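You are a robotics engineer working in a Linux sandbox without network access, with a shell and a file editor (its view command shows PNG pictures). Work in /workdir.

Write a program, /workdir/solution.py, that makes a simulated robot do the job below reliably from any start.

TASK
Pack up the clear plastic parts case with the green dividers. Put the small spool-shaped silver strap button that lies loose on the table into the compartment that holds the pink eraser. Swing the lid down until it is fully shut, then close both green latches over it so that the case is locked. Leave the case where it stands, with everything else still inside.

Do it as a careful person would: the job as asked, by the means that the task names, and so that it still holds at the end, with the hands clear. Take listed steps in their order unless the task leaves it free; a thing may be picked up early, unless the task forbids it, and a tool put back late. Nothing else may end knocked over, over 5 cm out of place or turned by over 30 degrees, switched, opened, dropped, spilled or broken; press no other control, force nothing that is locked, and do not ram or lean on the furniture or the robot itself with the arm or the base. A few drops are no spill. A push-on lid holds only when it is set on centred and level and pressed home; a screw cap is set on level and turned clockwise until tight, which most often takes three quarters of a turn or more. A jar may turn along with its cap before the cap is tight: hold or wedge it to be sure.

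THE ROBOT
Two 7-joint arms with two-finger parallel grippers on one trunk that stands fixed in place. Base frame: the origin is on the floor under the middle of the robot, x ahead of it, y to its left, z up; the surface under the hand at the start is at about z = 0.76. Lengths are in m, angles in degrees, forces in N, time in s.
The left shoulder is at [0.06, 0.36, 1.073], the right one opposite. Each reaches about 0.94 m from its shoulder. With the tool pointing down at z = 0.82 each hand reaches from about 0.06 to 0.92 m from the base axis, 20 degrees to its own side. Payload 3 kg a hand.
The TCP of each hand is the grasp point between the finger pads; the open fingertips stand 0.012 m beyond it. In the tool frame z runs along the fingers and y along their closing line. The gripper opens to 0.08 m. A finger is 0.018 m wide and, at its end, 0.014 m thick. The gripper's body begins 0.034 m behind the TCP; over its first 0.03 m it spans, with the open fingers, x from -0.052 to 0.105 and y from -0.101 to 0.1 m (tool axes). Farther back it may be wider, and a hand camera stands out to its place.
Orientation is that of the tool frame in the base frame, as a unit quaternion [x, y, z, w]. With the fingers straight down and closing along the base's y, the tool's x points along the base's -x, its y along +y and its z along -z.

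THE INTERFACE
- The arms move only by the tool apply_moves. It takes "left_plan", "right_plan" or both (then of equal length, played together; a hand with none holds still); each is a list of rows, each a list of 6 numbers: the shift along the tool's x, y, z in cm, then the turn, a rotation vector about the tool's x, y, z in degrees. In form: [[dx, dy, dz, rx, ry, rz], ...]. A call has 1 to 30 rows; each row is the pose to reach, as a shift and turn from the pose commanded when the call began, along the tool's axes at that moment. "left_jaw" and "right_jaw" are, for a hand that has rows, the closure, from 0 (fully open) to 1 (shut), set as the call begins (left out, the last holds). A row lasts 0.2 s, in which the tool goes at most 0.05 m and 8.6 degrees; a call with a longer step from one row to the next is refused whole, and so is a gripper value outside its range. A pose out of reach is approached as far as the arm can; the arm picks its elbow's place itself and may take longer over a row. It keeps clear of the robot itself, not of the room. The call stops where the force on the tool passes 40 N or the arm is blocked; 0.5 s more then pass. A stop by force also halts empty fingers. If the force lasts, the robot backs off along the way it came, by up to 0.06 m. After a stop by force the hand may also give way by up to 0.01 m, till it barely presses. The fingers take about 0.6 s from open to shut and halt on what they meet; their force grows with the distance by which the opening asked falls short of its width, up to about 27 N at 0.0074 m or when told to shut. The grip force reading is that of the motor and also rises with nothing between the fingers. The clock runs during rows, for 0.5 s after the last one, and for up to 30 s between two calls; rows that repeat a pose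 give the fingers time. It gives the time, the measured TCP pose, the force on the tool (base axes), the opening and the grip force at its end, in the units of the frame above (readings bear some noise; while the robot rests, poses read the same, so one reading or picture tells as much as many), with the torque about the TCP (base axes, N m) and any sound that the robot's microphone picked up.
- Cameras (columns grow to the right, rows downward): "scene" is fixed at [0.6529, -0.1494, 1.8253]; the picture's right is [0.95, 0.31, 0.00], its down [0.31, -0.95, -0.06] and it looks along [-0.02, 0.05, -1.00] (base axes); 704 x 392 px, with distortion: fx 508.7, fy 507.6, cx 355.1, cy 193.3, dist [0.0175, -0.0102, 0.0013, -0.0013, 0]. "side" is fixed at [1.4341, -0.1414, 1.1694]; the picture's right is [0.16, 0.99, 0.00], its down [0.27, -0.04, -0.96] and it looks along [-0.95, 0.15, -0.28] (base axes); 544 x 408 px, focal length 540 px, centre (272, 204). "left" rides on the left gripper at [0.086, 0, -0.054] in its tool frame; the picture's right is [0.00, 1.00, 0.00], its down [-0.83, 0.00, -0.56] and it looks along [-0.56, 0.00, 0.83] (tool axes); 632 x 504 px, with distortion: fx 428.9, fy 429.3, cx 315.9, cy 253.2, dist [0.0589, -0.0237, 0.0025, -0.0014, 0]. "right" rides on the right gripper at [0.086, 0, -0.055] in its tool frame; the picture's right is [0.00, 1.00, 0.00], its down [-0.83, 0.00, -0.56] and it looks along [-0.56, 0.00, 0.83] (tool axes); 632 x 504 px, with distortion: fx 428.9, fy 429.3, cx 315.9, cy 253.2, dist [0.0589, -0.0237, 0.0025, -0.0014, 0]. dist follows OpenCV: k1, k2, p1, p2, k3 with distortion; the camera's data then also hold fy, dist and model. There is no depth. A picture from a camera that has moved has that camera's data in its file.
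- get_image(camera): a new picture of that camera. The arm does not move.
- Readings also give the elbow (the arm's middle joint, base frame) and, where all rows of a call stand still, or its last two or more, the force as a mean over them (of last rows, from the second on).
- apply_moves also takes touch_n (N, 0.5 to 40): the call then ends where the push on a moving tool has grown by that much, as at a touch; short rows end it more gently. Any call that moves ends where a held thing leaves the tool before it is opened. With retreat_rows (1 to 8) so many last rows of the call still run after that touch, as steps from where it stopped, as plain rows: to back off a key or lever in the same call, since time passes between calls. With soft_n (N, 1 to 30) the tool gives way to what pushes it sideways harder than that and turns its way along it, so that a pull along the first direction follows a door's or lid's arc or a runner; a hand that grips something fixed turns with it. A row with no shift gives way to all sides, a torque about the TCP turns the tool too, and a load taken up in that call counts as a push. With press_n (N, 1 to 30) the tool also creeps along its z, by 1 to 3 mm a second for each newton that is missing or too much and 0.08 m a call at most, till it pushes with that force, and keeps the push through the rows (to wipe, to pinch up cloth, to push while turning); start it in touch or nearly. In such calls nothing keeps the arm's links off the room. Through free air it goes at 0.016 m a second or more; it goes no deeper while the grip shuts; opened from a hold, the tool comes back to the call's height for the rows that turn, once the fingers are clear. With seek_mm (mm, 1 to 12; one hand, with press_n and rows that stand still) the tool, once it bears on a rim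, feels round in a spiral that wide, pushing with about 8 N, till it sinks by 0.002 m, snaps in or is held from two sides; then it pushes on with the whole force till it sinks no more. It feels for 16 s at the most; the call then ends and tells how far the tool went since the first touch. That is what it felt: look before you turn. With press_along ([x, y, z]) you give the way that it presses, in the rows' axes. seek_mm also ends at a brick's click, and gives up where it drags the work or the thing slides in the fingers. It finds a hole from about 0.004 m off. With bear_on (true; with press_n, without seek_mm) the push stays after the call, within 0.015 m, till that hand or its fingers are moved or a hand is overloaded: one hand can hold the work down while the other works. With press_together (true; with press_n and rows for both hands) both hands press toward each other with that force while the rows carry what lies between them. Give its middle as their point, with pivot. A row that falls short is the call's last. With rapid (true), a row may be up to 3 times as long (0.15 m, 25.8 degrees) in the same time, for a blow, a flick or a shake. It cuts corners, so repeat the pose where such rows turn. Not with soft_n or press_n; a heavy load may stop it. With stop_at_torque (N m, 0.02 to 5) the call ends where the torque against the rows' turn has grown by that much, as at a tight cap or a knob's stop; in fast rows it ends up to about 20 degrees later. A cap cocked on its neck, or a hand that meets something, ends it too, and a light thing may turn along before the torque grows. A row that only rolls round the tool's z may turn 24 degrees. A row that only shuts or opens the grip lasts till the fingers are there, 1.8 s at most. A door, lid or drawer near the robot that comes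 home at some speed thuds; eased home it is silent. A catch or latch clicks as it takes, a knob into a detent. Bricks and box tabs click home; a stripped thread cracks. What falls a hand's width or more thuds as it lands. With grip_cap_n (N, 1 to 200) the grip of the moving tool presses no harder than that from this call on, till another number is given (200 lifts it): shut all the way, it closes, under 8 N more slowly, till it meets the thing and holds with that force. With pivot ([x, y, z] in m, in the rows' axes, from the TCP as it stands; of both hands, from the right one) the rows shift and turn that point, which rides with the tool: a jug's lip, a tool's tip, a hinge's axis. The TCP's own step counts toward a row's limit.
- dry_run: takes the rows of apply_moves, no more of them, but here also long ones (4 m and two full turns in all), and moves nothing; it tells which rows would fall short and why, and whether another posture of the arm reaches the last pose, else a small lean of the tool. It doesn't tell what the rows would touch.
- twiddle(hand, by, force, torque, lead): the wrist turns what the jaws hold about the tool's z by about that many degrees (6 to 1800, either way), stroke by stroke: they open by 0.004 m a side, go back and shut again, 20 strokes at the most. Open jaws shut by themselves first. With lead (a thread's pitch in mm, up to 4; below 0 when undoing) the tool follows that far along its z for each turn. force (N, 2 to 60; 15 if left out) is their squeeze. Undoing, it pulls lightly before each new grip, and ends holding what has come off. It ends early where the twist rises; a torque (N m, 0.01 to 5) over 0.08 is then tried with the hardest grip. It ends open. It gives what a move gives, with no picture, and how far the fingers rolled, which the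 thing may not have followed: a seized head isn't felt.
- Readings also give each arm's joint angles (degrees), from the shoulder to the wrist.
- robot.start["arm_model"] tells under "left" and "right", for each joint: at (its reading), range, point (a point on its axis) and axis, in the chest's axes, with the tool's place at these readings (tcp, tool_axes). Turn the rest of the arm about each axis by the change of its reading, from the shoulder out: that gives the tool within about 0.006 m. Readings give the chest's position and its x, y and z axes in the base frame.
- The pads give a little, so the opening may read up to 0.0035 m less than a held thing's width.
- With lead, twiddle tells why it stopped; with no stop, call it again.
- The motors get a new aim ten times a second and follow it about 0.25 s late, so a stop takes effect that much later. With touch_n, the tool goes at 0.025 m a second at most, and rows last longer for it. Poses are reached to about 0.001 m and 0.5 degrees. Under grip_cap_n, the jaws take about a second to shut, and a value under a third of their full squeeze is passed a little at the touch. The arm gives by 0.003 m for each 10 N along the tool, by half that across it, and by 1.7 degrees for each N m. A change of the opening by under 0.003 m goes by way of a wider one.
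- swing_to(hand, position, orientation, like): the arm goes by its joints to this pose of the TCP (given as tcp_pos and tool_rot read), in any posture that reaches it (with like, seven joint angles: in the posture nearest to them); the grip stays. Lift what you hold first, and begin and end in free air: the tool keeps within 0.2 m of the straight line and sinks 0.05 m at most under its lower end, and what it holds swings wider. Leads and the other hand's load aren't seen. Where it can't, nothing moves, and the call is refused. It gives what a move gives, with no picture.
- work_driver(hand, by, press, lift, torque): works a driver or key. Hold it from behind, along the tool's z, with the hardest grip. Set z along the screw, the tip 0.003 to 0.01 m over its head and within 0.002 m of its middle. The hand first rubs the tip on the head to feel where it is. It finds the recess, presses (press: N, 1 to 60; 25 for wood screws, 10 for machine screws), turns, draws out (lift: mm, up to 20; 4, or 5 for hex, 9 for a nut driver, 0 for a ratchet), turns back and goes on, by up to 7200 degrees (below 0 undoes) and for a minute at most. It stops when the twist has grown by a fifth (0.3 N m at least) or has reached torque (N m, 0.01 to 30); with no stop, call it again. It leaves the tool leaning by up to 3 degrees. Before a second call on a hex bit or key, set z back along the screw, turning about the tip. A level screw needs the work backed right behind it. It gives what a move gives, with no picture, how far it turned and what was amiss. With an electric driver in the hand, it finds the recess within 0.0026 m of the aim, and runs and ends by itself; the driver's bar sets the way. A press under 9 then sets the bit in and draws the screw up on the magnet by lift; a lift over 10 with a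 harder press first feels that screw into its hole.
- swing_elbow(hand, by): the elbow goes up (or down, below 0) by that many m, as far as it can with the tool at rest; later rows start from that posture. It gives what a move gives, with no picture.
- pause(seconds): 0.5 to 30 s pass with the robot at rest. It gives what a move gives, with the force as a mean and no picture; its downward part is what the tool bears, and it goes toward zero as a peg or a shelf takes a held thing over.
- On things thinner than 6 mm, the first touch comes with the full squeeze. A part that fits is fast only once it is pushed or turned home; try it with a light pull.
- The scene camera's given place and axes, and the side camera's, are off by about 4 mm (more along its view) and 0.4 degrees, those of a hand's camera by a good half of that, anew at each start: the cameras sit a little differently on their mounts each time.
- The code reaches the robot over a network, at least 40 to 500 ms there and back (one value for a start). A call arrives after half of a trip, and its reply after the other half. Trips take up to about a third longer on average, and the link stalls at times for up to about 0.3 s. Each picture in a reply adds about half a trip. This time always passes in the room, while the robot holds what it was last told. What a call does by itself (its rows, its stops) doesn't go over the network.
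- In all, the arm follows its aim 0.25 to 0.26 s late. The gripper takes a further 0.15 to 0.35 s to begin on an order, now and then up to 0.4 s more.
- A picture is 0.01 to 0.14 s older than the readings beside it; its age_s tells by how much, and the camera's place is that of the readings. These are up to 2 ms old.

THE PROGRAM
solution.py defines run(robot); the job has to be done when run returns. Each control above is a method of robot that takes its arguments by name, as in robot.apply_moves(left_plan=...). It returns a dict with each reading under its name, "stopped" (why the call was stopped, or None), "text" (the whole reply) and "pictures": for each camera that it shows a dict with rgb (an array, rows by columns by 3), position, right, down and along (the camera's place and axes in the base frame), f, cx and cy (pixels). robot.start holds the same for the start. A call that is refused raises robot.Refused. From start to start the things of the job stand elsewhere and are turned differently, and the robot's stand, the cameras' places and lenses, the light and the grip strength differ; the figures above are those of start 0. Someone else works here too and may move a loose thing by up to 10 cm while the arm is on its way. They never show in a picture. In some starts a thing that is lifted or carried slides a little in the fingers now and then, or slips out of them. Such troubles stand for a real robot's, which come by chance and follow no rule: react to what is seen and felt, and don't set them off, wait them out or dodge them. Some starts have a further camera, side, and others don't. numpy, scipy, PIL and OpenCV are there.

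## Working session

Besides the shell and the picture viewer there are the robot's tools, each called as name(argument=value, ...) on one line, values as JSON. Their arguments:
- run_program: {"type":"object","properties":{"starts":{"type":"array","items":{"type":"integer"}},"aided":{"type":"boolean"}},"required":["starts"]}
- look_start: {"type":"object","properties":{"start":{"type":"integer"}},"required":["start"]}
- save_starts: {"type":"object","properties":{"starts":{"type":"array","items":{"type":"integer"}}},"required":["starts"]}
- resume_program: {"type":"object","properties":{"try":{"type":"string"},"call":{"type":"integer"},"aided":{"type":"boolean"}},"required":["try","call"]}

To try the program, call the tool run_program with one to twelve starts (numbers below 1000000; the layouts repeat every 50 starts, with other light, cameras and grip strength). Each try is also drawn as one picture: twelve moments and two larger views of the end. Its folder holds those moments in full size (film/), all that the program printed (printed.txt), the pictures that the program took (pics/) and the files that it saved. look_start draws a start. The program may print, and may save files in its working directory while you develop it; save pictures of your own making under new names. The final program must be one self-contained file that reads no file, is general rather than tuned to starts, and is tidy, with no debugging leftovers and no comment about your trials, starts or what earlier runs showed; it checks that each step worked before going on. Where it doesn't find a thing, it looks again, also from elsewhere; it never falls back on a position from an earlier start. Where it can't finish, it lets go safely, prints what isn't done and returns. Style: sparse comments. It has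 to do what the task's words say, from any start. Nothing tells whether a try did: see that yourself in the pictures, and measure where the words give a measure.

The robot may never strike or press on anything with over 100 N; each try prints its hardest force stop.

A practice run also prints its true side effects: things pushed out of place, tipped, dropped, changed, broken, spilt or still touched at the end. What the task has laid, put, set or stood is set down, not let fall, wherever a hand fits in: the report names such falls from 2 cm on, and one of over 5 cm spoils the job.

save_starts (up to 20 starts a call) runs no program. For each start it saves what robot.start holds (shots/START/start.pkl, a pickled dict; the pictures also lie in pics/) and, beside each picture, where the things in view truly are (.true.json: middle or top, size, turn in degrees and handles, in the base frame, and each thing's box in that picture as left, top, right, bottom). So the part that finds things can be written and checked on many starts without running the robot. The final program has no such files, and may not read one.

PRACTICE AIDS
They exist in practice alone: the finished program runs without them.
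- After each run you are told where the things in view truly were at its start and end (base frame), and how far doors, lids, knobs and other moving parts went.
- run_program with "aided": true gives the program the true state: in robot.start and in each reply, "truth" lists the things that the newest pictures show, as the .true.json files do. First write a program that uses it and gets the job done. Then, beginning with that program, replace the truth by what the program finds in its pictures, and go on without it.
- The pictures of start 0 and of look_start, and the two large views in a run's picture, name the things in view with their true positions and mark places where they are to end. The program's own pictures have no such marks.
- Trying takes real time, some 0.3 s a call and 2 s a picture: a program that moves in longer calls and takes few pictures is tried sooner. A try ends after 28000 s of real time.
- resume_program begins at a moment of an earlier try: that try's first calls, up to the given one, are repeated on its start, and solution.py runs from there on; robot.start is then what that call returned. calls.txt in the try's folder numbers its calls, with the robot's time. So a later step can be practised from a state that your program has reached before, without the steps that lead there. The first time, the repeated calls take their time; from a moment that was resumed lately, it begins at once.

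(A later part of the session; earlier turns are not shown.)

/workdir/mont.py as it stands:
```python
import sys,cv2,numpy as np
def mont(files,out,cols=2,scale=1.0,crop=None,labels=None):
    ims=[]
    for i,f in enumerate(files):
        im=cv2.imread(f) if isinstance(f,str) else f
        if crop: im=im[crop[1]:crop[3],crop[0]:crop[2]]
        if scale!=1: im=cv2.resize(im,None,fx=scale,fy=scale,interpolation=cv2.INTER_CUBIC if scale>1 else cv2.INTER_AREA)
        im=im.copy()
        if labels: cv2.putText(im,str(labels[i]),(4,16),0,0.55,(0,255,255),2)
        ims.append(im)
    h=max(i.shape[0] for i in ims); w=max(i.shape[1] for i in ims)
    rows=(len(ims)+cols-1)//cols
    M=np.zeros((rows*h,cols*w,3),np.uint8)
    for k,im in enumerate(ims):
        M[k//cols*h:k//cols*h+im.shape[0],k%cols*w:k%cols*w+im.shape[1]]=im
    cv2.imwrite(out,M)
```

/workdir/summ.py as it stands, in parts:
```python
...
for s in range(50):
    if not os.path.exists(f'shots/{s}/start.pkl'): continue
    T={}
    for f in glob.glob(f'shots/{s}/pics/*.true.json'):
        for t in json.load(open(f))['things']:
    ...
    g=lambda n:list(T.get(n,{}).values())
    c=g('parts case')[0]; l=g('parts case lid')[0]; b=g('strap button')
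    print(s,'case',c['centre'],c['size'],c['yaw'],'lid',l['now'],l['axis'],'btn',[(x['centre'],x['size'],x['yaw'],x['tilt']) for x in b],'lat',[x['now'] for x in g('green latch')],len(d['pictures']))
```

View /workdir/v/a.png

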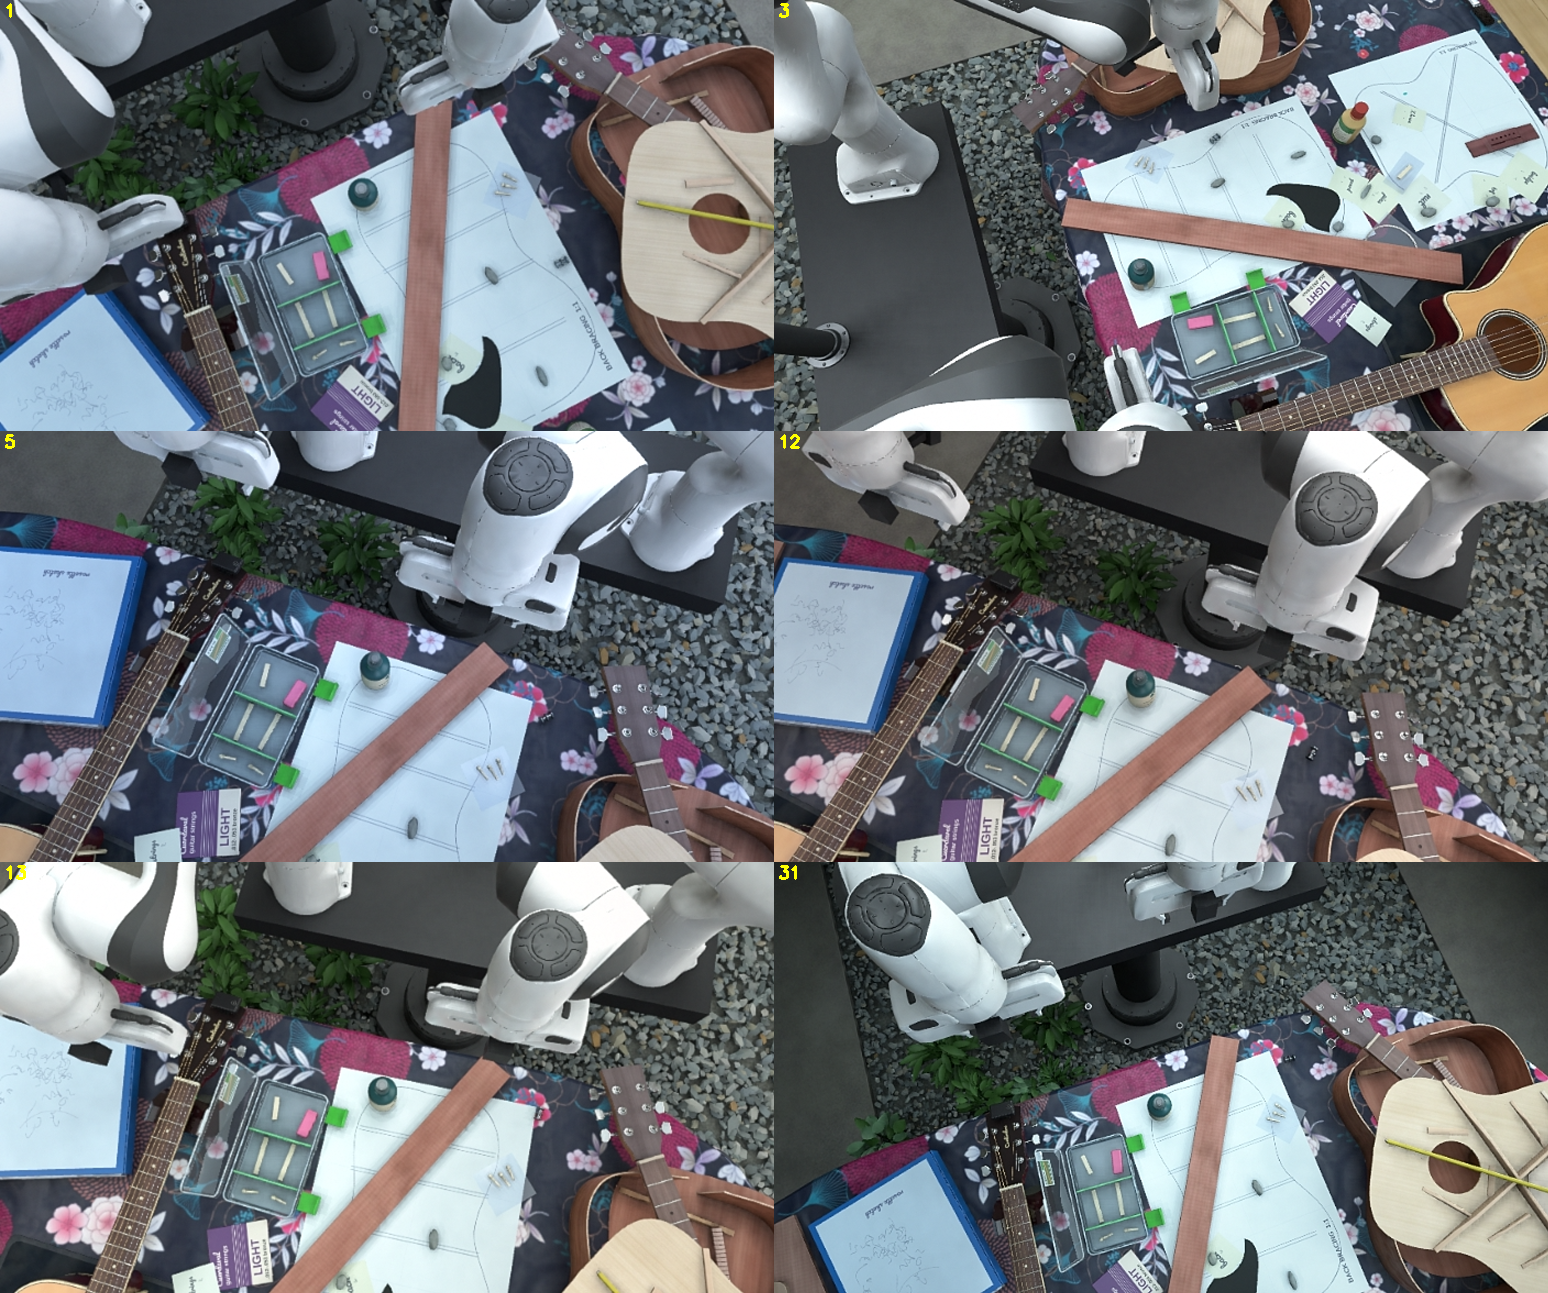

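View /workdir/v/b.png

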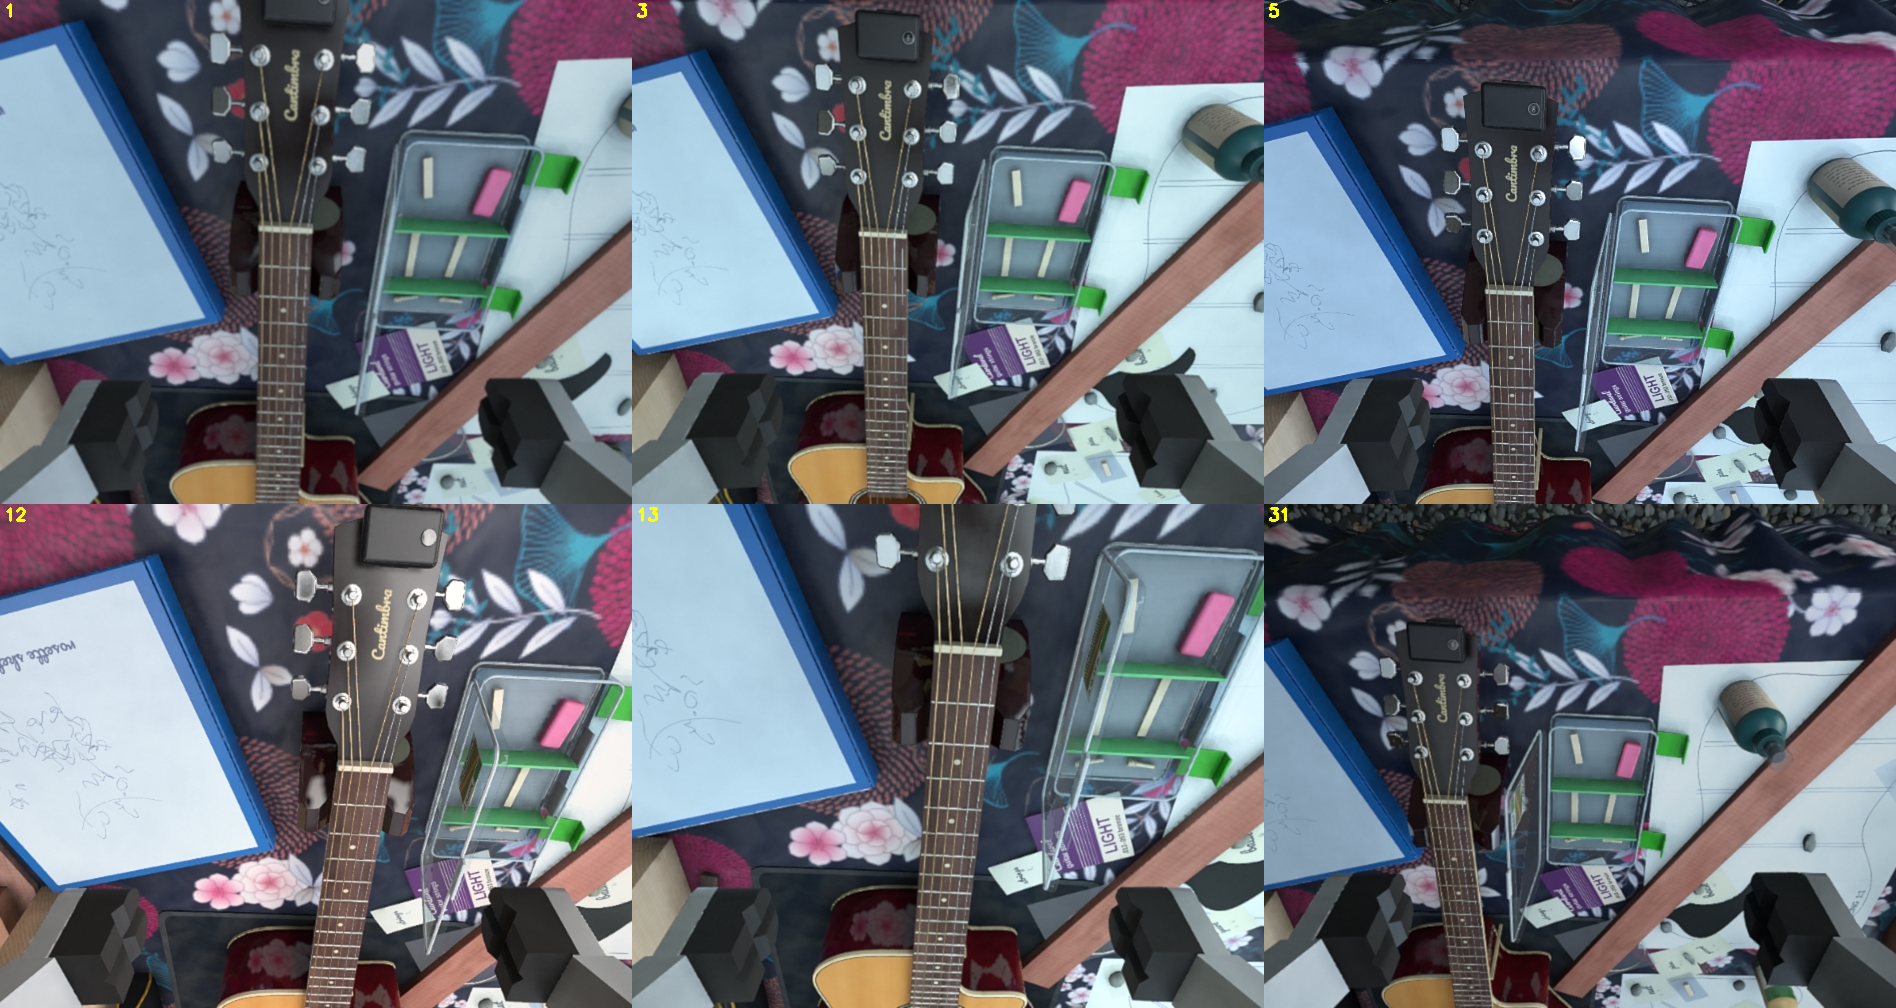

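```bash
cd /workdir; cat > summ2.py <<'E'
import json,glob,pickle,numpy as np,os,cv2
from mont import mont
ALL={}
crops=[];lab=[]
for s in range(50):
    T={}
    for f in glob.glob(f'shots/{s}/pics/*.true.json'):
        for t in json.load(open(f))['things']:
            T.setdefault(t['name'],{})[tuple(t['centre'])]=t
            if t['name']=='strap button' and 'box' in t and 'left' in f:
                im=cv2.imread(f.replace('.true.json','.png')); b=t['box']; cx,cy=(b[0]+b[2])//2,(b[1]+b[3])//2
                im=cv2.copyMakeBorder(im,40,40,40,40,0)
                crops.append(im[cy+10:cy+70,cx+10:cx+70]);lab.append(s)
    c=np.array(list(T['parts case'])[0])
    for n,v in T.items():
        for k,t in v.items():
            ALL.setdefault(n,set()).add((tuple(np.round(np.array(k)-c*[1,1,0],2).tolist()),tuple(t.get('size',[]))))
for n,v in ALL.items():
    print(n,len(v),sorted(v)[:6] if n!='strap button' else sorted(x[0][:2] for x in v))
mont(crops,'v/a.png',8,3.5,labels=lab)
for s in range(50):
    d=pickle.load(open(f'shots/{s}/start.pkl','rb'))
    if s<14: print(s,d['left_tcp_pos'],d['left_tool_rot'],d['right_tcp_pos'],d['right_tool_rot'],d['pictures']['scene']['position'],d['pictures']['scene']['f'],d['pictures']['left']['f'],d['pictures']['left']['rgb'].shape,d['chest position'])
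E
python summ2.py
```

```text
strap button 44 [(-0.17, 0.46), (-0.16, 0.44), (-0.16, 0.48), (-0.15, 0.48), (-0.15, 0.49), (-0.14, 0.44), (-0.14, 0.47), (-0.14, 0.49), (-0.13, 0.44), (-0.13, 0.46), (-0.13, 0.47), (-0.13, 0.48), (-0.11, 0.42), (-0.11, 0.44), (-0.1, 0.42), (-0.1, 0.43), (-0.1, 0.45), (0.0, 0.44), (0.01, 0.44), (0.01, 0.45), (0.02, 0.43), (0.02, 0.44), (0.03, 0.43), (0.03, 0.44), (0.04, 0.44), (0.05, 0.43), (0.05, 0.45), (0.06, 0.44), (0.07, 0.43), (0.09, 0.44), (0.1, 0.43), (0.11, 0.43), (0.11, 0.44), (0.11, 0.45), (0.12, 0.42), (0.13, 0.42), (0.13, 0.44), (0.14, 0.44), (0.15, 0.42), (0.15, 0.45), (0.18, 0.43), (0.19, 0.43), (0.22, 0.44), (0.23, 0.42)]
parts case 1 [((0.0, 0.0, 0.78), (0.229, 0.128, 0.034))]
parts case lid 1 [((-0.01, -0.08, 0.86), ())]
green latch 3 [((-0.08, 0.1, 0.78), ()), ((0.08, 0.08, 0.78), ()), ((0.08, 0.09, 0.78), ())]
spray cap 2 [((-0.13, 0.16, 0.88), (0.024, 0.024, 0.024)), ((-0.13, 0.17, 0.88), (0.024, 0.024, 0.024))]
spray button 2 [((-0.13, 0.16, 0.88), ()), ((-0.13, 0.17, 0.88), ())]
bridge pin 3 [((-0.05, 0.42, 0.76), (0.029, 0.007, 0.008)), ((-0.04, 0.42, 0.76), (0.029, 0.007, 0.008)), ((-0.03, 0.4, 0.76), (0.029, 0.007, 0.008))]
sheet of plastic film 1 [((-0.03, 0.42, 0.76), ())]
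tuner power key 1 [((-0.23, -0.13, 0.84), ())]
spare neck tuning key 6 [((-0.25, 0.63, 0.83), ()), ((-0.21, 0.53, 0.83), ()), ((-0.21, 0.64, 0.84), ()), ((-0.18, 0.54, 0.84), ()), ((-0.18, 0.66, 0.84), ()), ((-0.14, 0.56, 0.84), ())]
pebble 1 [((0.1, 0.31, 0.77), (0.037, 0.016, 0.011))]
clip-on tuner 1 [((-0.23, -0.15, 0.82), (0.042, 0.05, 0.045))]
high e string tuning key 2 [((-0.12, -0.11, 0.83), ()), ((-0.12, -0.1, 0.83), ())]
b string tuning key 1 [((-0.15, -0.1, 0.82), ())]
low e string tuning key 2 [((-0.12, -0.22, 0.83), ()), ((-0.12, -0.21, 0.83), ())]
a string tuning key 1 [((-0.16, -0.21, 0.82), ())]
g string tuning key 1 [((-0.19, -0.1, 0.81), ())]
d string tuning key 1 [((-0.2, -0.21, 0.81), ())]
polish spray bottle 2 [((-0.13, 0.16, 0.81), (0.052, 0.052, 0.103)), ((-0.13, 0.17, 0.81), (0.052, 0.052, 0.103))]
neck rest 1 [((-0.02, -0.17, 0.81), (0.077, 0.104, 0.097))]
bone nut 2 [((-0.07, -0.03, 0.77), (0.044, 0.009, 0.006)), ((-0.07, -0.02, 0.77), (0.044, 0.009, 0.006))]
bone saddle 1 [((0.02, -0.03, 0.76), (0.07, 0.009, 0.003))]
0 [0.6472, 0.1489, 1.0704] [0.0, 1.0, 0.0, 0.0] [0.4605, -0.2711, 1.1511] [0.0, 1.0, 0.0, 0.0] [ 0.6529 -0.1494  1.8253] 508.7 428.9 (504, 632, 3) [-0.0001, 0.0, 1.0731]
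1 [0.5343, 0.1407, 1.0637] [0.0, 1.0, 0.0, 0.0] [0.5472, -0.3544, 1.1141] [0.0, 1.0, 0.0, 0.0] [ 0.7128 -0.0627  1.8265] 526.9 428.9 (504, 632, 3) [0.0001, -0.0001, 1.073]
2 [0.5873, 0.0919, 1.1458] [0.0, 1.0, 0.0, 0.0] [0.4447, -0.2995, 1.1293] [0.0, 1.0, 0.0, 0.0] [0.7401 0.0227 1.7679] 494.5 428.9 (504, 632, 3) [0.0, -0.0001, 1.0731]
3 [0.6354, 0.1149, 1.1136] [0.0, 1.0, 0.0, 0.0] [0.4125, -0.3676, 1.1545] [0.0, 1.0, 0.0, 0.0] [ 0.4467 -0.3211  1.7647] 443.6 428.9 (504, 632, 3) [-0.0001, -0.0, 1.073]
4 [0.5881, 0.1487, 1.1493] [0.0, 1.0, 0.0, 0.0] [0.4695, -0.3185, 1.1552] [0.0, 1.0, 0.0, 0.0] [0.48   0.0415 1.8031] 456.4 428.9 (504, 632, 3) [-0.0001, -0.0001, 1.0731]
5 [0.4846, 0.0261, 1.1129] [0.0, 1.0, 0.0, 0.0] [0.4218, -0.3605, 1.1237] [0.0, 1.0, 0.0, 0.0] [0.7797 0.0057 1.7924] 526.9 428.9 (504, 632, 3) [-0.0001, -0.0, 1.0731]
6 [0.5342, 0.0982, 1.1209] [0.0, 1.0, 0.0, 0.0] [0.5662, -0.3625, 1.1561] [0.0, 1.0, 0.0, 0.0] [ 0.187  -0.0455  1.7738] 526.9 428.9 (504, 632, 3) [-0.0001, 0.0001, 1.0729]
7 [0.5679, 0.1521, 1.0858] [0.0, 1.0, 0.0, 0.0] [0.5238, -0.3055, 1.1302] [0.0, 1.0, 0.0, 0.0] [0.6967 0.1542 1.7563] 391.7 428.9 (504, 632, 3) [0.0001, 0.0001, 1.0732]
8 [0.408, 0.0459, 1.0987] [0.0, 1.0, 0.0, 0.0] [0.4856, -0.4299, 1.08] [0.0, 1.0, 0.0, 0.0] [0.6477 0.1872 1.7168] 396.0 428.9 (504, 632, 3) [0.0002, 0.0, 1.0729]
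9 [0.6233, 0.1247, 1.0708] [0.0, 1.0, 0.0, 0.0] [0.4238, -0.3461, 1.1447] [0.0, 1.0, 0.0, 0.0] [0.419  0.063  2.1576] 526.9 428.9 (504, 632, 3) [0.0001, -0.0002, 1.0731]
10 [0.4077, 0.0484, 1.0716] [0.0, 1.0, 0.0, 0.0] [0.5348, -0.3696, 1.0753] [0.0, 1.0, 0.0, 0.0] [ 0.7169 -0.0607  1.7791] 526.9 428.9 (504, 632, 3) [0.0001, 0.0001, 1.0729]
11 [0.6441, 0.111, 1.1292] [0.0, 1.0, 0.0, 0.0] [0.5189, -0.4185, 1.1256] [0.0, 1.0, 0.0, 0.0] [0.982  0.1079 2.0862] 526.9 428.9 (504, 632, 3) [-0.0, 0.0001, 1.0731]
12 [0.5339, 0.1322, 1.1173] [0.0, 1.0, 0.0, 0.0] [0.5248, -0.4198, 1.0922] [0.0, 1.0, 0.0, 0.0] [0.8603 0.0961 1.812 ] 526.9 428.9 (504, 632, 3) [-0.0, -0.0001, 1.0731]
13 [0.4074, 0.0496, 1.0637] [0.0, 1.0, 0.0, 0.0] [0.5272, -0.4433, 1.0831] [0.0, 1.0, 0.0, 0.0] [ 0.6715 -0.0349  1.8353] 526.9 428.9 (504, 632, 3) [-0.0001, 0.0001, 1.0729]
```

View /workdir/v/a.png

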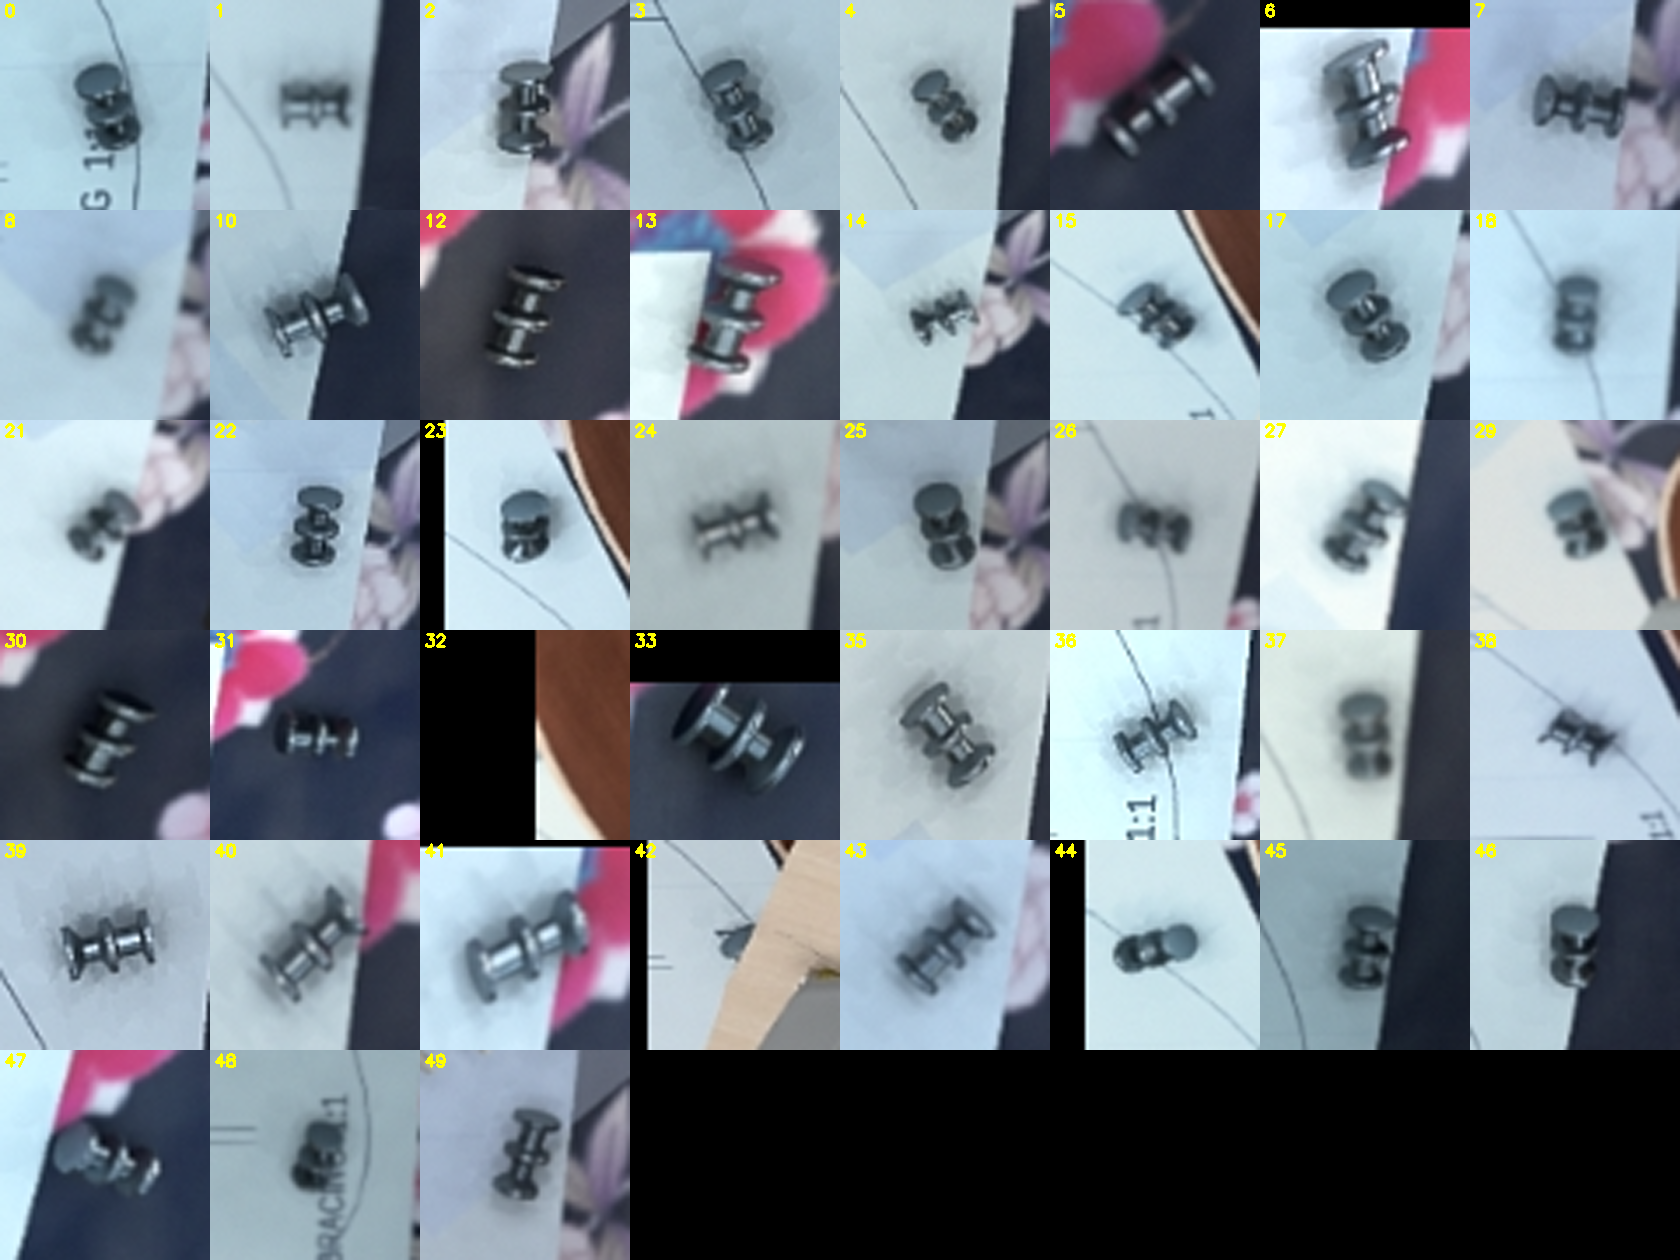

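```bash
cd /workdir; cat > lib.py <<'E'
import numpy as np, cv2, json, pickle
from scipy.spatial.transform import Rotation as Rot
np.set_printoptions(precision=4,suppress=True,linewidth=160)
def unit(v):
    v=np.asarray(v,float); return v/np.linalg.norm(v)
def frame(z,x):
    z=unit(z); x=np.asarray(x,float); x=unit(x-z*(x@z)); return np.column_stack([x,np.cross(z,x),z])
def rot(axis,deg): return Rot.from_rotvec(unit(axis)*np.radians(deg)).as_matrix()
CAMP=np.array([0.086,0,-0.054]); CAMZ=np.array([-0.56,0,0.83])
def campose(pos,target,xdir):
    a=unit(np.array(target)-pos); C=frame(a,xdir)
    T=frame(CAMZ,[1,0,0]); R=C@T.T
    return np.array(pos)-R@CAMP,R
class Bot:
    def __init__(s,robot):
        s.r=robot; s.last=robot.start; s.n=0
    def pose(s,h):
        return np.array(s.last[h+'_tcp_pos']),Rot.from_quat(s.last[h+'_tool_rot']).as_matrix()
    def rows(s,h,wps,step=0.045,turn=8.0):
        p0,R0=s.pose(h); p,R=p0,R0; out=[]
        for q,Q in wps:
            q=np.array(q,float); rv=Rot.from_matrix(R.T@Q).as_rotvec()
            n=max(1,int(np.ceil(max(np.linalg.norm(q-p)/step,np.degrees(np.linalg.norm(rv))/turn))))
            for i in range(1,n+1):
                pi=p+(q-p)*i/n; Ri=R@Rot.from_rotvec(rv*i/n).as_matrix()
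                out.append([*(R0.T@(pi-p0)*100),*Rot.from_matrix(R0.T@Ri).as_rotvec(degrees=True)])
            p,R=q,Q
        return [[float(x) for x in r] for r in out]
    def go(s,h,wps,jaw=None,step=0.045,turn=8.0,**kw):
        rows=s.rows(h,wps,step,turn)
        if jaw is not None: kw[h+'_jaw']=jaw
        if len(rows)>30:
            p0,R0=s.pose(h)
            ab=[(p0+R0@np.array(r[:3])/100,R0@Rot.from_rotvec(r[3:],degrees=True).as_matrix()) for r in rows]
            s.last=s.r.apply_moves(**{h+'_plan':rows[:30]},**kw)
            if s.last['stopped']: print('STOP',s.last['stopped']); return s.last
            kw.pop(h+'_jaw',None)
            return s.go(h,ab[30:],None,0.049,8.5,**kw)
        s.last=s.r.apply_moves(**{h+'_plan':rows},**kw)
        p,R=s.pose(h)
        print(f"go {h} t={s.last['clock']} p={p} err={np.linalg.norm(p-wps[-1][0])*1000:.1f}mm {np.degrees(Rot.from_matrix(R.T@wps[-1][1]).magnitude()):.1f}deg F={s.last[h+'_ft_force']} open={s.last[h+'_opening']} q={s.last[h+'_joint angles']} stop={s.last['stopped']}")
        return s.last
    def pic(s,cam,name=None):
        r=s.r.get_image(camera=cam); p=r['pictures'][cam]
        if 'truth' in r: s.truth=r['truth']
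        if name: pickle.dump(p,open(name+'.pkl','wb'))
        return p
def thing(truth,name): return [t for t in truth if t['name']==name]
E
cat > exp.py <<'E'
def run(robot):
    b=Bot(robot)
    tr=robot.start['truth']; print(type(tr), str(tr)[:600])
    c=np.array([0.66,-0.216,0.76])
    r=b.go('left',[([0.55,0.25,1.05],frame([0,0,-1],[-1,0,0]))]); print(r['text']); print(r.keys(), r.get('pictures',{}).keys())
    b.go('right',[campose(c+[-0.12,0.03,0.33],c,[-1,0,0])]); p=b.pic('right','a'); 
    b.go('right',[campose(c+[-0.06,0.07,0.25],c+[0,0.03,0],[-1,0,0])]); b.pic('right','b')
    b.go('right',[campose(c+[-0.2,0.07,0.2],c+[-0.08,0.07,0],[-1,0,0])]); b.pic('right','c')
    b.go('right',[campose(c+[-0.02,0.10,0.15],c+[0.08,0.08,0],[-1,0,0])]); b.pic('right','d')
    b.go('right',[([0.45,-0.3,1.1],frame([0,0,-1],[-1,0,0]))])
    b.go('left',[([0.85,0.0,0.95],frame([0.3,-0.1,-1],[-1,0,0]))])
    b.go('left',[([0.75,0.1,0.95],frame([0,0,-1],[0,1,0]))]); b.pic('side','e')
    b.go('left',[([0.75,0.1,0.95],frame([0,0,-1],[-1,0,0]))],jaw=1); b.pic('side','f')
    b.go('left',[([0.72,0.1,0.95],frame([0,0,-1],[0,1,0]))]); 
    b.go('left',[campose(c+[-0.02,0.22,0.2],c+[0,0.0,0.04],[0,1,0])],jaw=0); b.pic('left','g')
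    r=robot.dry_run(left_plan=[[0,0,0,0,0,0],[-30,0,0,0,0,0]]); print(r)
E
cat lib.py exp.py > solution.py
```

```text
(no output)
```

run_program(starts=[0], aided=true)

```text
start 0: the program ran to its end; ended at 29 s after 19 calls; force stops 0; side effects: none; picture: runs/004_start0/film.png
truly, at the start (base frame, m): strap button middle [0.853, 0.21, 0.767], turned 20.0 degrees; parts case middle [0.66, -0.216, 0.777], turned 176.0 degrees; parts case lid middle [0.655, -0.299, 0.857], turned to 100.0 degrees (shut 0.0, open 115.0); green latch middle [0.744, -0.131, 0.776], turned to 80.0 degrees (shut 0.0, open 80.0); green latch middle [0.581, -0.121, 0.776], turned to 80.0 degrees (shut 0.0, open 80.0); spray cap middle [0.526, -0.051, 0.876], turned 180.0 degrees; spray button middle [0.526, -0.051, 0.877], slid to -0.0 (shut 0.0, open 0.004); bridge pin middle [0.631, 0.183, 0.765], turned -124.0 degrees; bridge pin middle [0.624, 0.199, 0.765], turned -130.0 degrees; bridge pin middle [0.61, 0.208, 0.765], turned -144.0 degrees; sheet of plastic film middle [0.632, 0.201, 0.76], its own corners [[0.636, 0.261, 0.76], [0.572, 0.205, 0.761], [0.629, 0.141, 0.76], [0.692, 0.198, 0.761]], 100% lying open; tuner power key middle [0.429, -0.349, 0.843], slid to -0.0 (shut 0.0, open 0.002); spare neck tuning key middle [0.519, 0.341, 0.843], turned to 0.0 degrees (shut 0.0, open 360.0); pebble middle [0.756, 0.095, 0.766], turned -172.0 degrees; clip-on tuner middle [0.432, -0.365, 0.825], turned 176.0 degrees; spare neck tuning key middle [0.484, 0.328, 0.837], turned to 0.0 degrees (shut 0.0, open 360.0)
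truly, at the end (base frame, m): strap button middle [0.853, 0.21, 0.767], turned 20.0 degrees; parts case middle [0.66, -0.216, 0.777], turned 176.0 degrees; parts case lid middle [0.655, -0.299, 0.857], turned to 100.0 degrees (shut 0.0, open 115.0); green latch middle [0.744, -0.131, 0.776], turned to 80.0 degrees (shut 0.0, open 80.0); green latch middle [0.581, -0.121, 0.776], turned to 80.0 degrees (shut 0.0, open 80.0); spray cap middle [0.526, -0.051, 0.876], turned 180.0 degrees; spray button middle [0.526, -0.051, 0.877], slid to -0.0 (shut 0.0, open 0.004); polish spray bottle middle [0.526, -0.051, 0.812], turned 180.0 degrees; pink eraser middle [0.605, -0.176, 0.77], turned 168.0 degrees; bone saddle middle [0.682, -0.195, 0.765], turned 172.0 degrees; long mahogany plank middle [0.783, -0.059, 0.769], turned 151.0 degrees; bridge pin middle [0.751, -0.191, 0.767], turned -104.0 degrees; bone nut middle [0.59, -0.242, 0.767], turned -172.0 degrees; bone saddle middle [0.681, -0.245, 0.765], turned 178.0 degrees; bridge pin middle [0.748, -0.245, 0.767], turned -84.0 degrees; back bracing plan middle [0.754, 0.051, 0.76], its own corners [[1.024, 0.244, 0.76], [0.478, 0.235, 0.76], [0.484, -0.142, 0.761], [1.03, -0.133, 0.76]], 100% lying open
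truly, parts that move: parts case lid turns from 0 (shut) to 115 (open) degrees: 100 at the start, 100 to 100 on the way, 100 at the end; green latch turns from 0 (shut) to 80 (open) degrees: 80 at the start, 80 to 80 on the way, 80 at the end; green latch turns from 0 (shut) to 80 (open) degrees: 80 at the start, 80 to 80 on the way, 80 at the end; spray button slides from 0 (shut) to 4 (open) mm: -0 at the start, -0 to -0 on the way, -0 at the end; tuner power key slides from 0 (shut) to 2 (open) mm: -0 at the start, -0 to -0 on the way, -0 at the end; spare neck tuning key turns from 0 (shut) to 360 (open) degrees: 0 at the start, 0 to 0 on the way, 0 at the end; spare neck tuning key turns from 0 (shut) to 360 (open) degrees: 0 at the start, 0 to 0 on the way, 0 at the end; spare neck tuning key turns from 0 (shut) to 360 (open) degrees: 0 at the start, 0 to 0 on the way, 0 at the end
 'tilt': 0, 'foot_top_z': [0.76, 0.794]}, {'name': 'parts case lid', 'centre': [0.655, -0.299, 0.857], 'handles': [[0.654, -0.311, 0.925]], 'moves': 'turns', 'axis': [1.0, -0.06, 0.0], 'pivot': [0.656, -0.281, 0.794], 'now': 100.0, 'shut_open': [0.0, 115.0]}, {'name': 'green latch', 'centre': [0.744, -0.131, 0.776], 'handles': [[0.745, -0.119, 0.776]], 'moves': 'turns', 'axis': [-1.0, 0.06, 0.0], 'pivot': [0.743, -0.154, 0.77], 'now': 80.0, 'shut_open': [0.0, 80.0]}, {'name': 'green latch', 'centre': [0.581, -0.121, 0.776], 'handles': [[0.582, -0.109, 0.776]], 'moves': 'turns', 'axis': [-1.0, 0.06, 0.0], 'pivot': [0.58, -0.144, 0.77], 'now': 80.0, 'shut_open': [0.0, 80.0]}, {'name': 'spray cap', 'centre': [0.526, -0.051, 0.876], 'size': [0.024, 0.024, 0.024], 'yaw': 180.0, 'tilt': 0, 'foot_top_z': [0.865, 0.888]}, {'name': 'spray button', 'centre': [0.526, -0.051, 0.877], 'handles': [[0.526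, -0.051, 0.882]], 'moves': 'slides', 'axis': [0.0, 0.0, -1.0], 'now': -0.0, 'shut_open': [0.0, 0.004]}, {'name': 'polish spray bottle', 'centre': [0.526, -0.051, 0.812], 'size': [0.052, 0.052, 0.103], 'yaw': 180.0, 'tilt': 0, 'foot_top_z': [0.76, 0.863]}, {'name': 'pink eraser', 'centre': [0.605, -0.176, 0.77], 'size': [0.052, 0.022, 0.012], 'yaw': 168.0, 'tilt': 0, 'foot_top_z': [0.764, 0.776]}, {'name': 'bone saddle', 'centre': [0.682, -0.195, 0.765], 'size': [0.07, 0.009, 0.003], 'yaw': 172.0, 'tilt': 0, 'foot_top_z': [0.764, 0.767]}, {'name': 'long mahogany plank', 'centre': [0.783, -0.059, 0.769], 'size': [0.841, 0.065, 0.013], 'yaw': 151.0, 'tilt': 1, 'foot_top_z': [0.76, 0.778]}, {'name': 'bridge pin', 'centre': [0.751, -0.191, 0.767], 'size': [0.029, 0.007, 0.008], 'yaw': -104.0, 'tilt': 30, 'foot_top_z': [0.762, 0.773]}, {'name': 'bone nut', 'centre': [0.59, -0.242, 0.767], 'size': [0.044, 0.009, 0.006], 'yaw': -172.0, 'tilt': 0, 'foot_top_z': [0.764, 0.77]}, {'name': 'bone saddle', 'centre': [0.681, -0.245, 0.765], 'size': [0.07, 0.009, 0.003], 'yaw': 178.0, 'tilt': 0, 'foot_top_z': [0.764, 0.767]}, {'name': 'bridge pin', 'centre': [0.748, -0.245, 0.767], 'size': [0.029, 0.007, 0.008], 'yaw': -84.0, 'tilt': 30, 'foot_top_z': [0.762, 0.773]}, {'name': 'back bracing plan', 'centre': [0.754, 0.051, 0.76], 'corners': [[0.484, -0.142, 0.761], [1.03, -0.133, 0.76], [1.024, 0.244, 0.76], [0.478, 0.235, 0.76]], 'top_z': 0.761, 'own_corners': [[1.024, 0.244, 0.76], [0.478, 0.235, 0.76], [0.484, -0.142, 0.761], [1.03, -0.133, 0.76]], 'lies_open': 1.0}], 'pictures': {}}
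```

```bash
cd /workdir; R=runs/004_start0; ls $R $R/pics; cut -c1-330 $R/printed.txt | head -50; cat $R/calls.txt | cut -c1-150 | head -8; python -c "
from mont import *
import glob
f=sorted(glob.glob('$R/pics/*.png')); print(f)
mont([x for x in f if 'right' in x and '000' not in x][:4],'v/a.png',2,1.4)
"
```

```text
runs/004_start0:
a.pkl
b.pkl
c.pkl
calls.txt
d.pkl
e.pkl
f.pkl
film
film.png
g.pkl
pics
printed.txt
solution.py

runs/004_start0/pics:
000_left.json
000_left.png
000_right.json
000_right.png
000_scene.json
000_scene.png
000_side.json
000_side.png
003_right.json
003_right.png
006_right.json
006_right.png
008_right.json
008_right.png
010_right.json
010_right.png
016_side.json
016_side.png
018_side.json
018_side.png
022_left.json
022_left.png
<class 'list'> [{'name': 'strap button', 'centre': [0.853, 0.21, 0.767], 'size': [0.023, 0.015, 0.015], 'yaw': 20.0, 'tilt': 23, 'foot_top_z': [0.757, 0.777]}, {'name': 'parts case', 'centre': [0.66, -0.216, 0.777], 'size': [0.229, 0.128, 0.034], 'yaw': 176.0, 'tilt': 0, 'foot_top_z': [0.76, 0.794]}, {'name': 'parts case lid', '
go left t=2.2 p=[0.548  0.2493 1.0518] err=2.8mm 0.0deg F=[0.8, 0.2, -0.7] open=0.0799 q=[11.7, -6.8, 1.1, 129.5, 0.1, 57.4, 12.6] stop=None
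clock: 2.2
left_tcp_pos: [0.548, 0.2493, 1.0518]
left_tool_rot: [0.0, 1.0, 0.0, 0.0]
left_ft_force: [0.8, 0.2, -0.7]
left_wrist_torque: [0.04, 0.01, 0.0]
left_opening: 0.0799
left_grip_force: 0.0
left_joint angles: [11.7, -6.8, 1.1, 129.5, 0.1, 57.4, 12.6]
left_elbow: [0.1027, 0.351, 1.3969]
right_tcp_pos: [0.4605, -0.2709, 1.151]
right_tool_rot: [0.0, 1.0, 0.0, 0.0]
right_ft_force: [-0.2, -0.5, -0.9]
right_wrist_torque: [-0.01, -0.01, 0.0]
right_opening: 0.0801
right_grip_force: 0.1
right_joint angles: [5.9, -27.0, 5.7, 134.0, 2.7, 73.0, 10.2]
right_elbow: [-0.0122, -0.3589, 1.3923]
left joints allow a turn about the tool's z of: [220.0, -100.0]
chest position: [0.0, 0.0, 1.0731]
chest axes: [[1.0, 0.0001, -0.0001], [-0.0001, 1.0, 0.0], [0.0001, 0.0, 1.0]]
dict_keys(['stopped', 'text', 'clock', 'left_tcp_pos', 'left_tool_rot', 'left_ft_force', 'left_wrist_torque', 'left_opening', 'left_grip_force', 'left_joint angles', 'left_elbow', 'right_tcp_pos', 'right_tool_rot', 'right_ft_force', 'right_wrist_torque', 'right_opening', 'right_grip_force', 'right_joint angles', 'right_elbow', "
go right t=3.9 p=[ 0.6094 -0.1941  1.0142] err=3.3mm 0.3deg F=[-0.1, 0.3, 1.1] open=0.0801 q=[8.0, 16.7, 10.0, 102.8, -3.5, 76.1, 20.1] stop=None
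go right t=5.5 p=[ 0.6633 -0.1581  0.9302] err=2.0mm 0.3deg F=[0.3, -1.0, -0.7] open=0.0801 q=[12.0, 38.1, 9.1, 81.7, -6.5, 83.1, 24.0] stop=None
go right t=7.3 p=[ 0.5434 -0.1483  0.9025] err=2.5mm 0.3deg F=[0.3, 0.1, 0.1] open=0.0801 q=[10.6, 12.5, 12.8, 129.7, -2.2, 40.7, 24.7] stop=None
go right t=9.4 p=[ 0.7234 -0.1213  0.8575] err=3.4mm 0.6deg F=[0.2, 0.9, 1.2] open=0.0801 q=[16.6, 44.3, 6.0, 84.1, -13.6, 56.3, 29.1] stop=None
go right t=12.5 p=[ 0.448  -0.2993  1.0982] err=2.8mm 0.3deg F=[-0.3, -0.1, 0.7] open=0.0801 q=[5.8, -28.7, 2.8, 143.3, 1.4, 65.2, 7.9] stop=None
go left t=15.5 p=[0.8476 0.0097 0.9505] err=10.0mm 0.6deg F=[-0.5, 0.2, -0.9] open=0.0799 q=[23.6, 71.1, 2.7, 27.3, -4.8, 64.8, 26.4] stop=None
go left t=18.8 p=[0.7465 0.0992 0.9495] err=3.6mm 0.2deg F=[-1.1, -1.0, 0.2] open=0.0799 q=[7.7, 41.8, 18.2, 76.9, -13.3, 63.4, -62.7] stop=None
go left t=23.0 p=[0.7499 0.1015 0.9514] err=2.1mm 0.4deg F=[-0.3, 0.3, 0.0] open=0.0 q=[18.6, 41.0, 2.8, 75.8, -2.3, 63.4, 21.8] stop=None
go left t=26.4 p=[0.7197 0.0999 0.9493] err=0.8mm 0.2deg F=[-0.6, 0.4, 0.0] open=0.0 q=[6.9, 36.5, 18.5, 85.8, -12.6, 59.6, -61.8] stop=None
go left t=28.1 p=[ 0.6424 -0.0956  0.9427] err=4.3mm 0.3deg F=[0.5, -0.2, 0.1] open=0.0799 q=[13.2, 36.9, 27.2, 95.6, -5.8, 33.6, -53.7] stop=None
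{'stopped': None, 'text': 'left hand would fall short: row 2 (row 2: the arm would meet the other arm; short by 0.12 m and 0.0 degrees; no clear posture reaches the last pose from here)', 'left hand would fall short': 'row 2 (row 2: the arm would meet the other arm; short by 0.12 m and 0.0 degrees; no clear posture reaches the l
1 2.2 s apply_moves
2 3.9 s apply_moves
3 4.1 s get_image
4 5.5 s apply_moves
5 5.7 s get_image
6 7.3 s apply_moves
7 7.5 s get_image
8 9.4 s apply_moves
['runs/004_start0/pics/000_left.png', 'runs/004_start0/pics/000_right.png', 'runs/004_start0/pics/000_scene.png', 'runs/004_start0/pics/000_side.png', 'runs/004_start0/pics/003_right.png', 'runs/004_start0/pics/006_right.png', 'runs/004_start0/pics/008_right.png', 'runs/004_start0/pics/010_right.png', 'runs/004_start0/pics/016_side.png', 'runs/004_start0/pics/018_side.png', 'runs/004_start0/pics/022_left.png']
```

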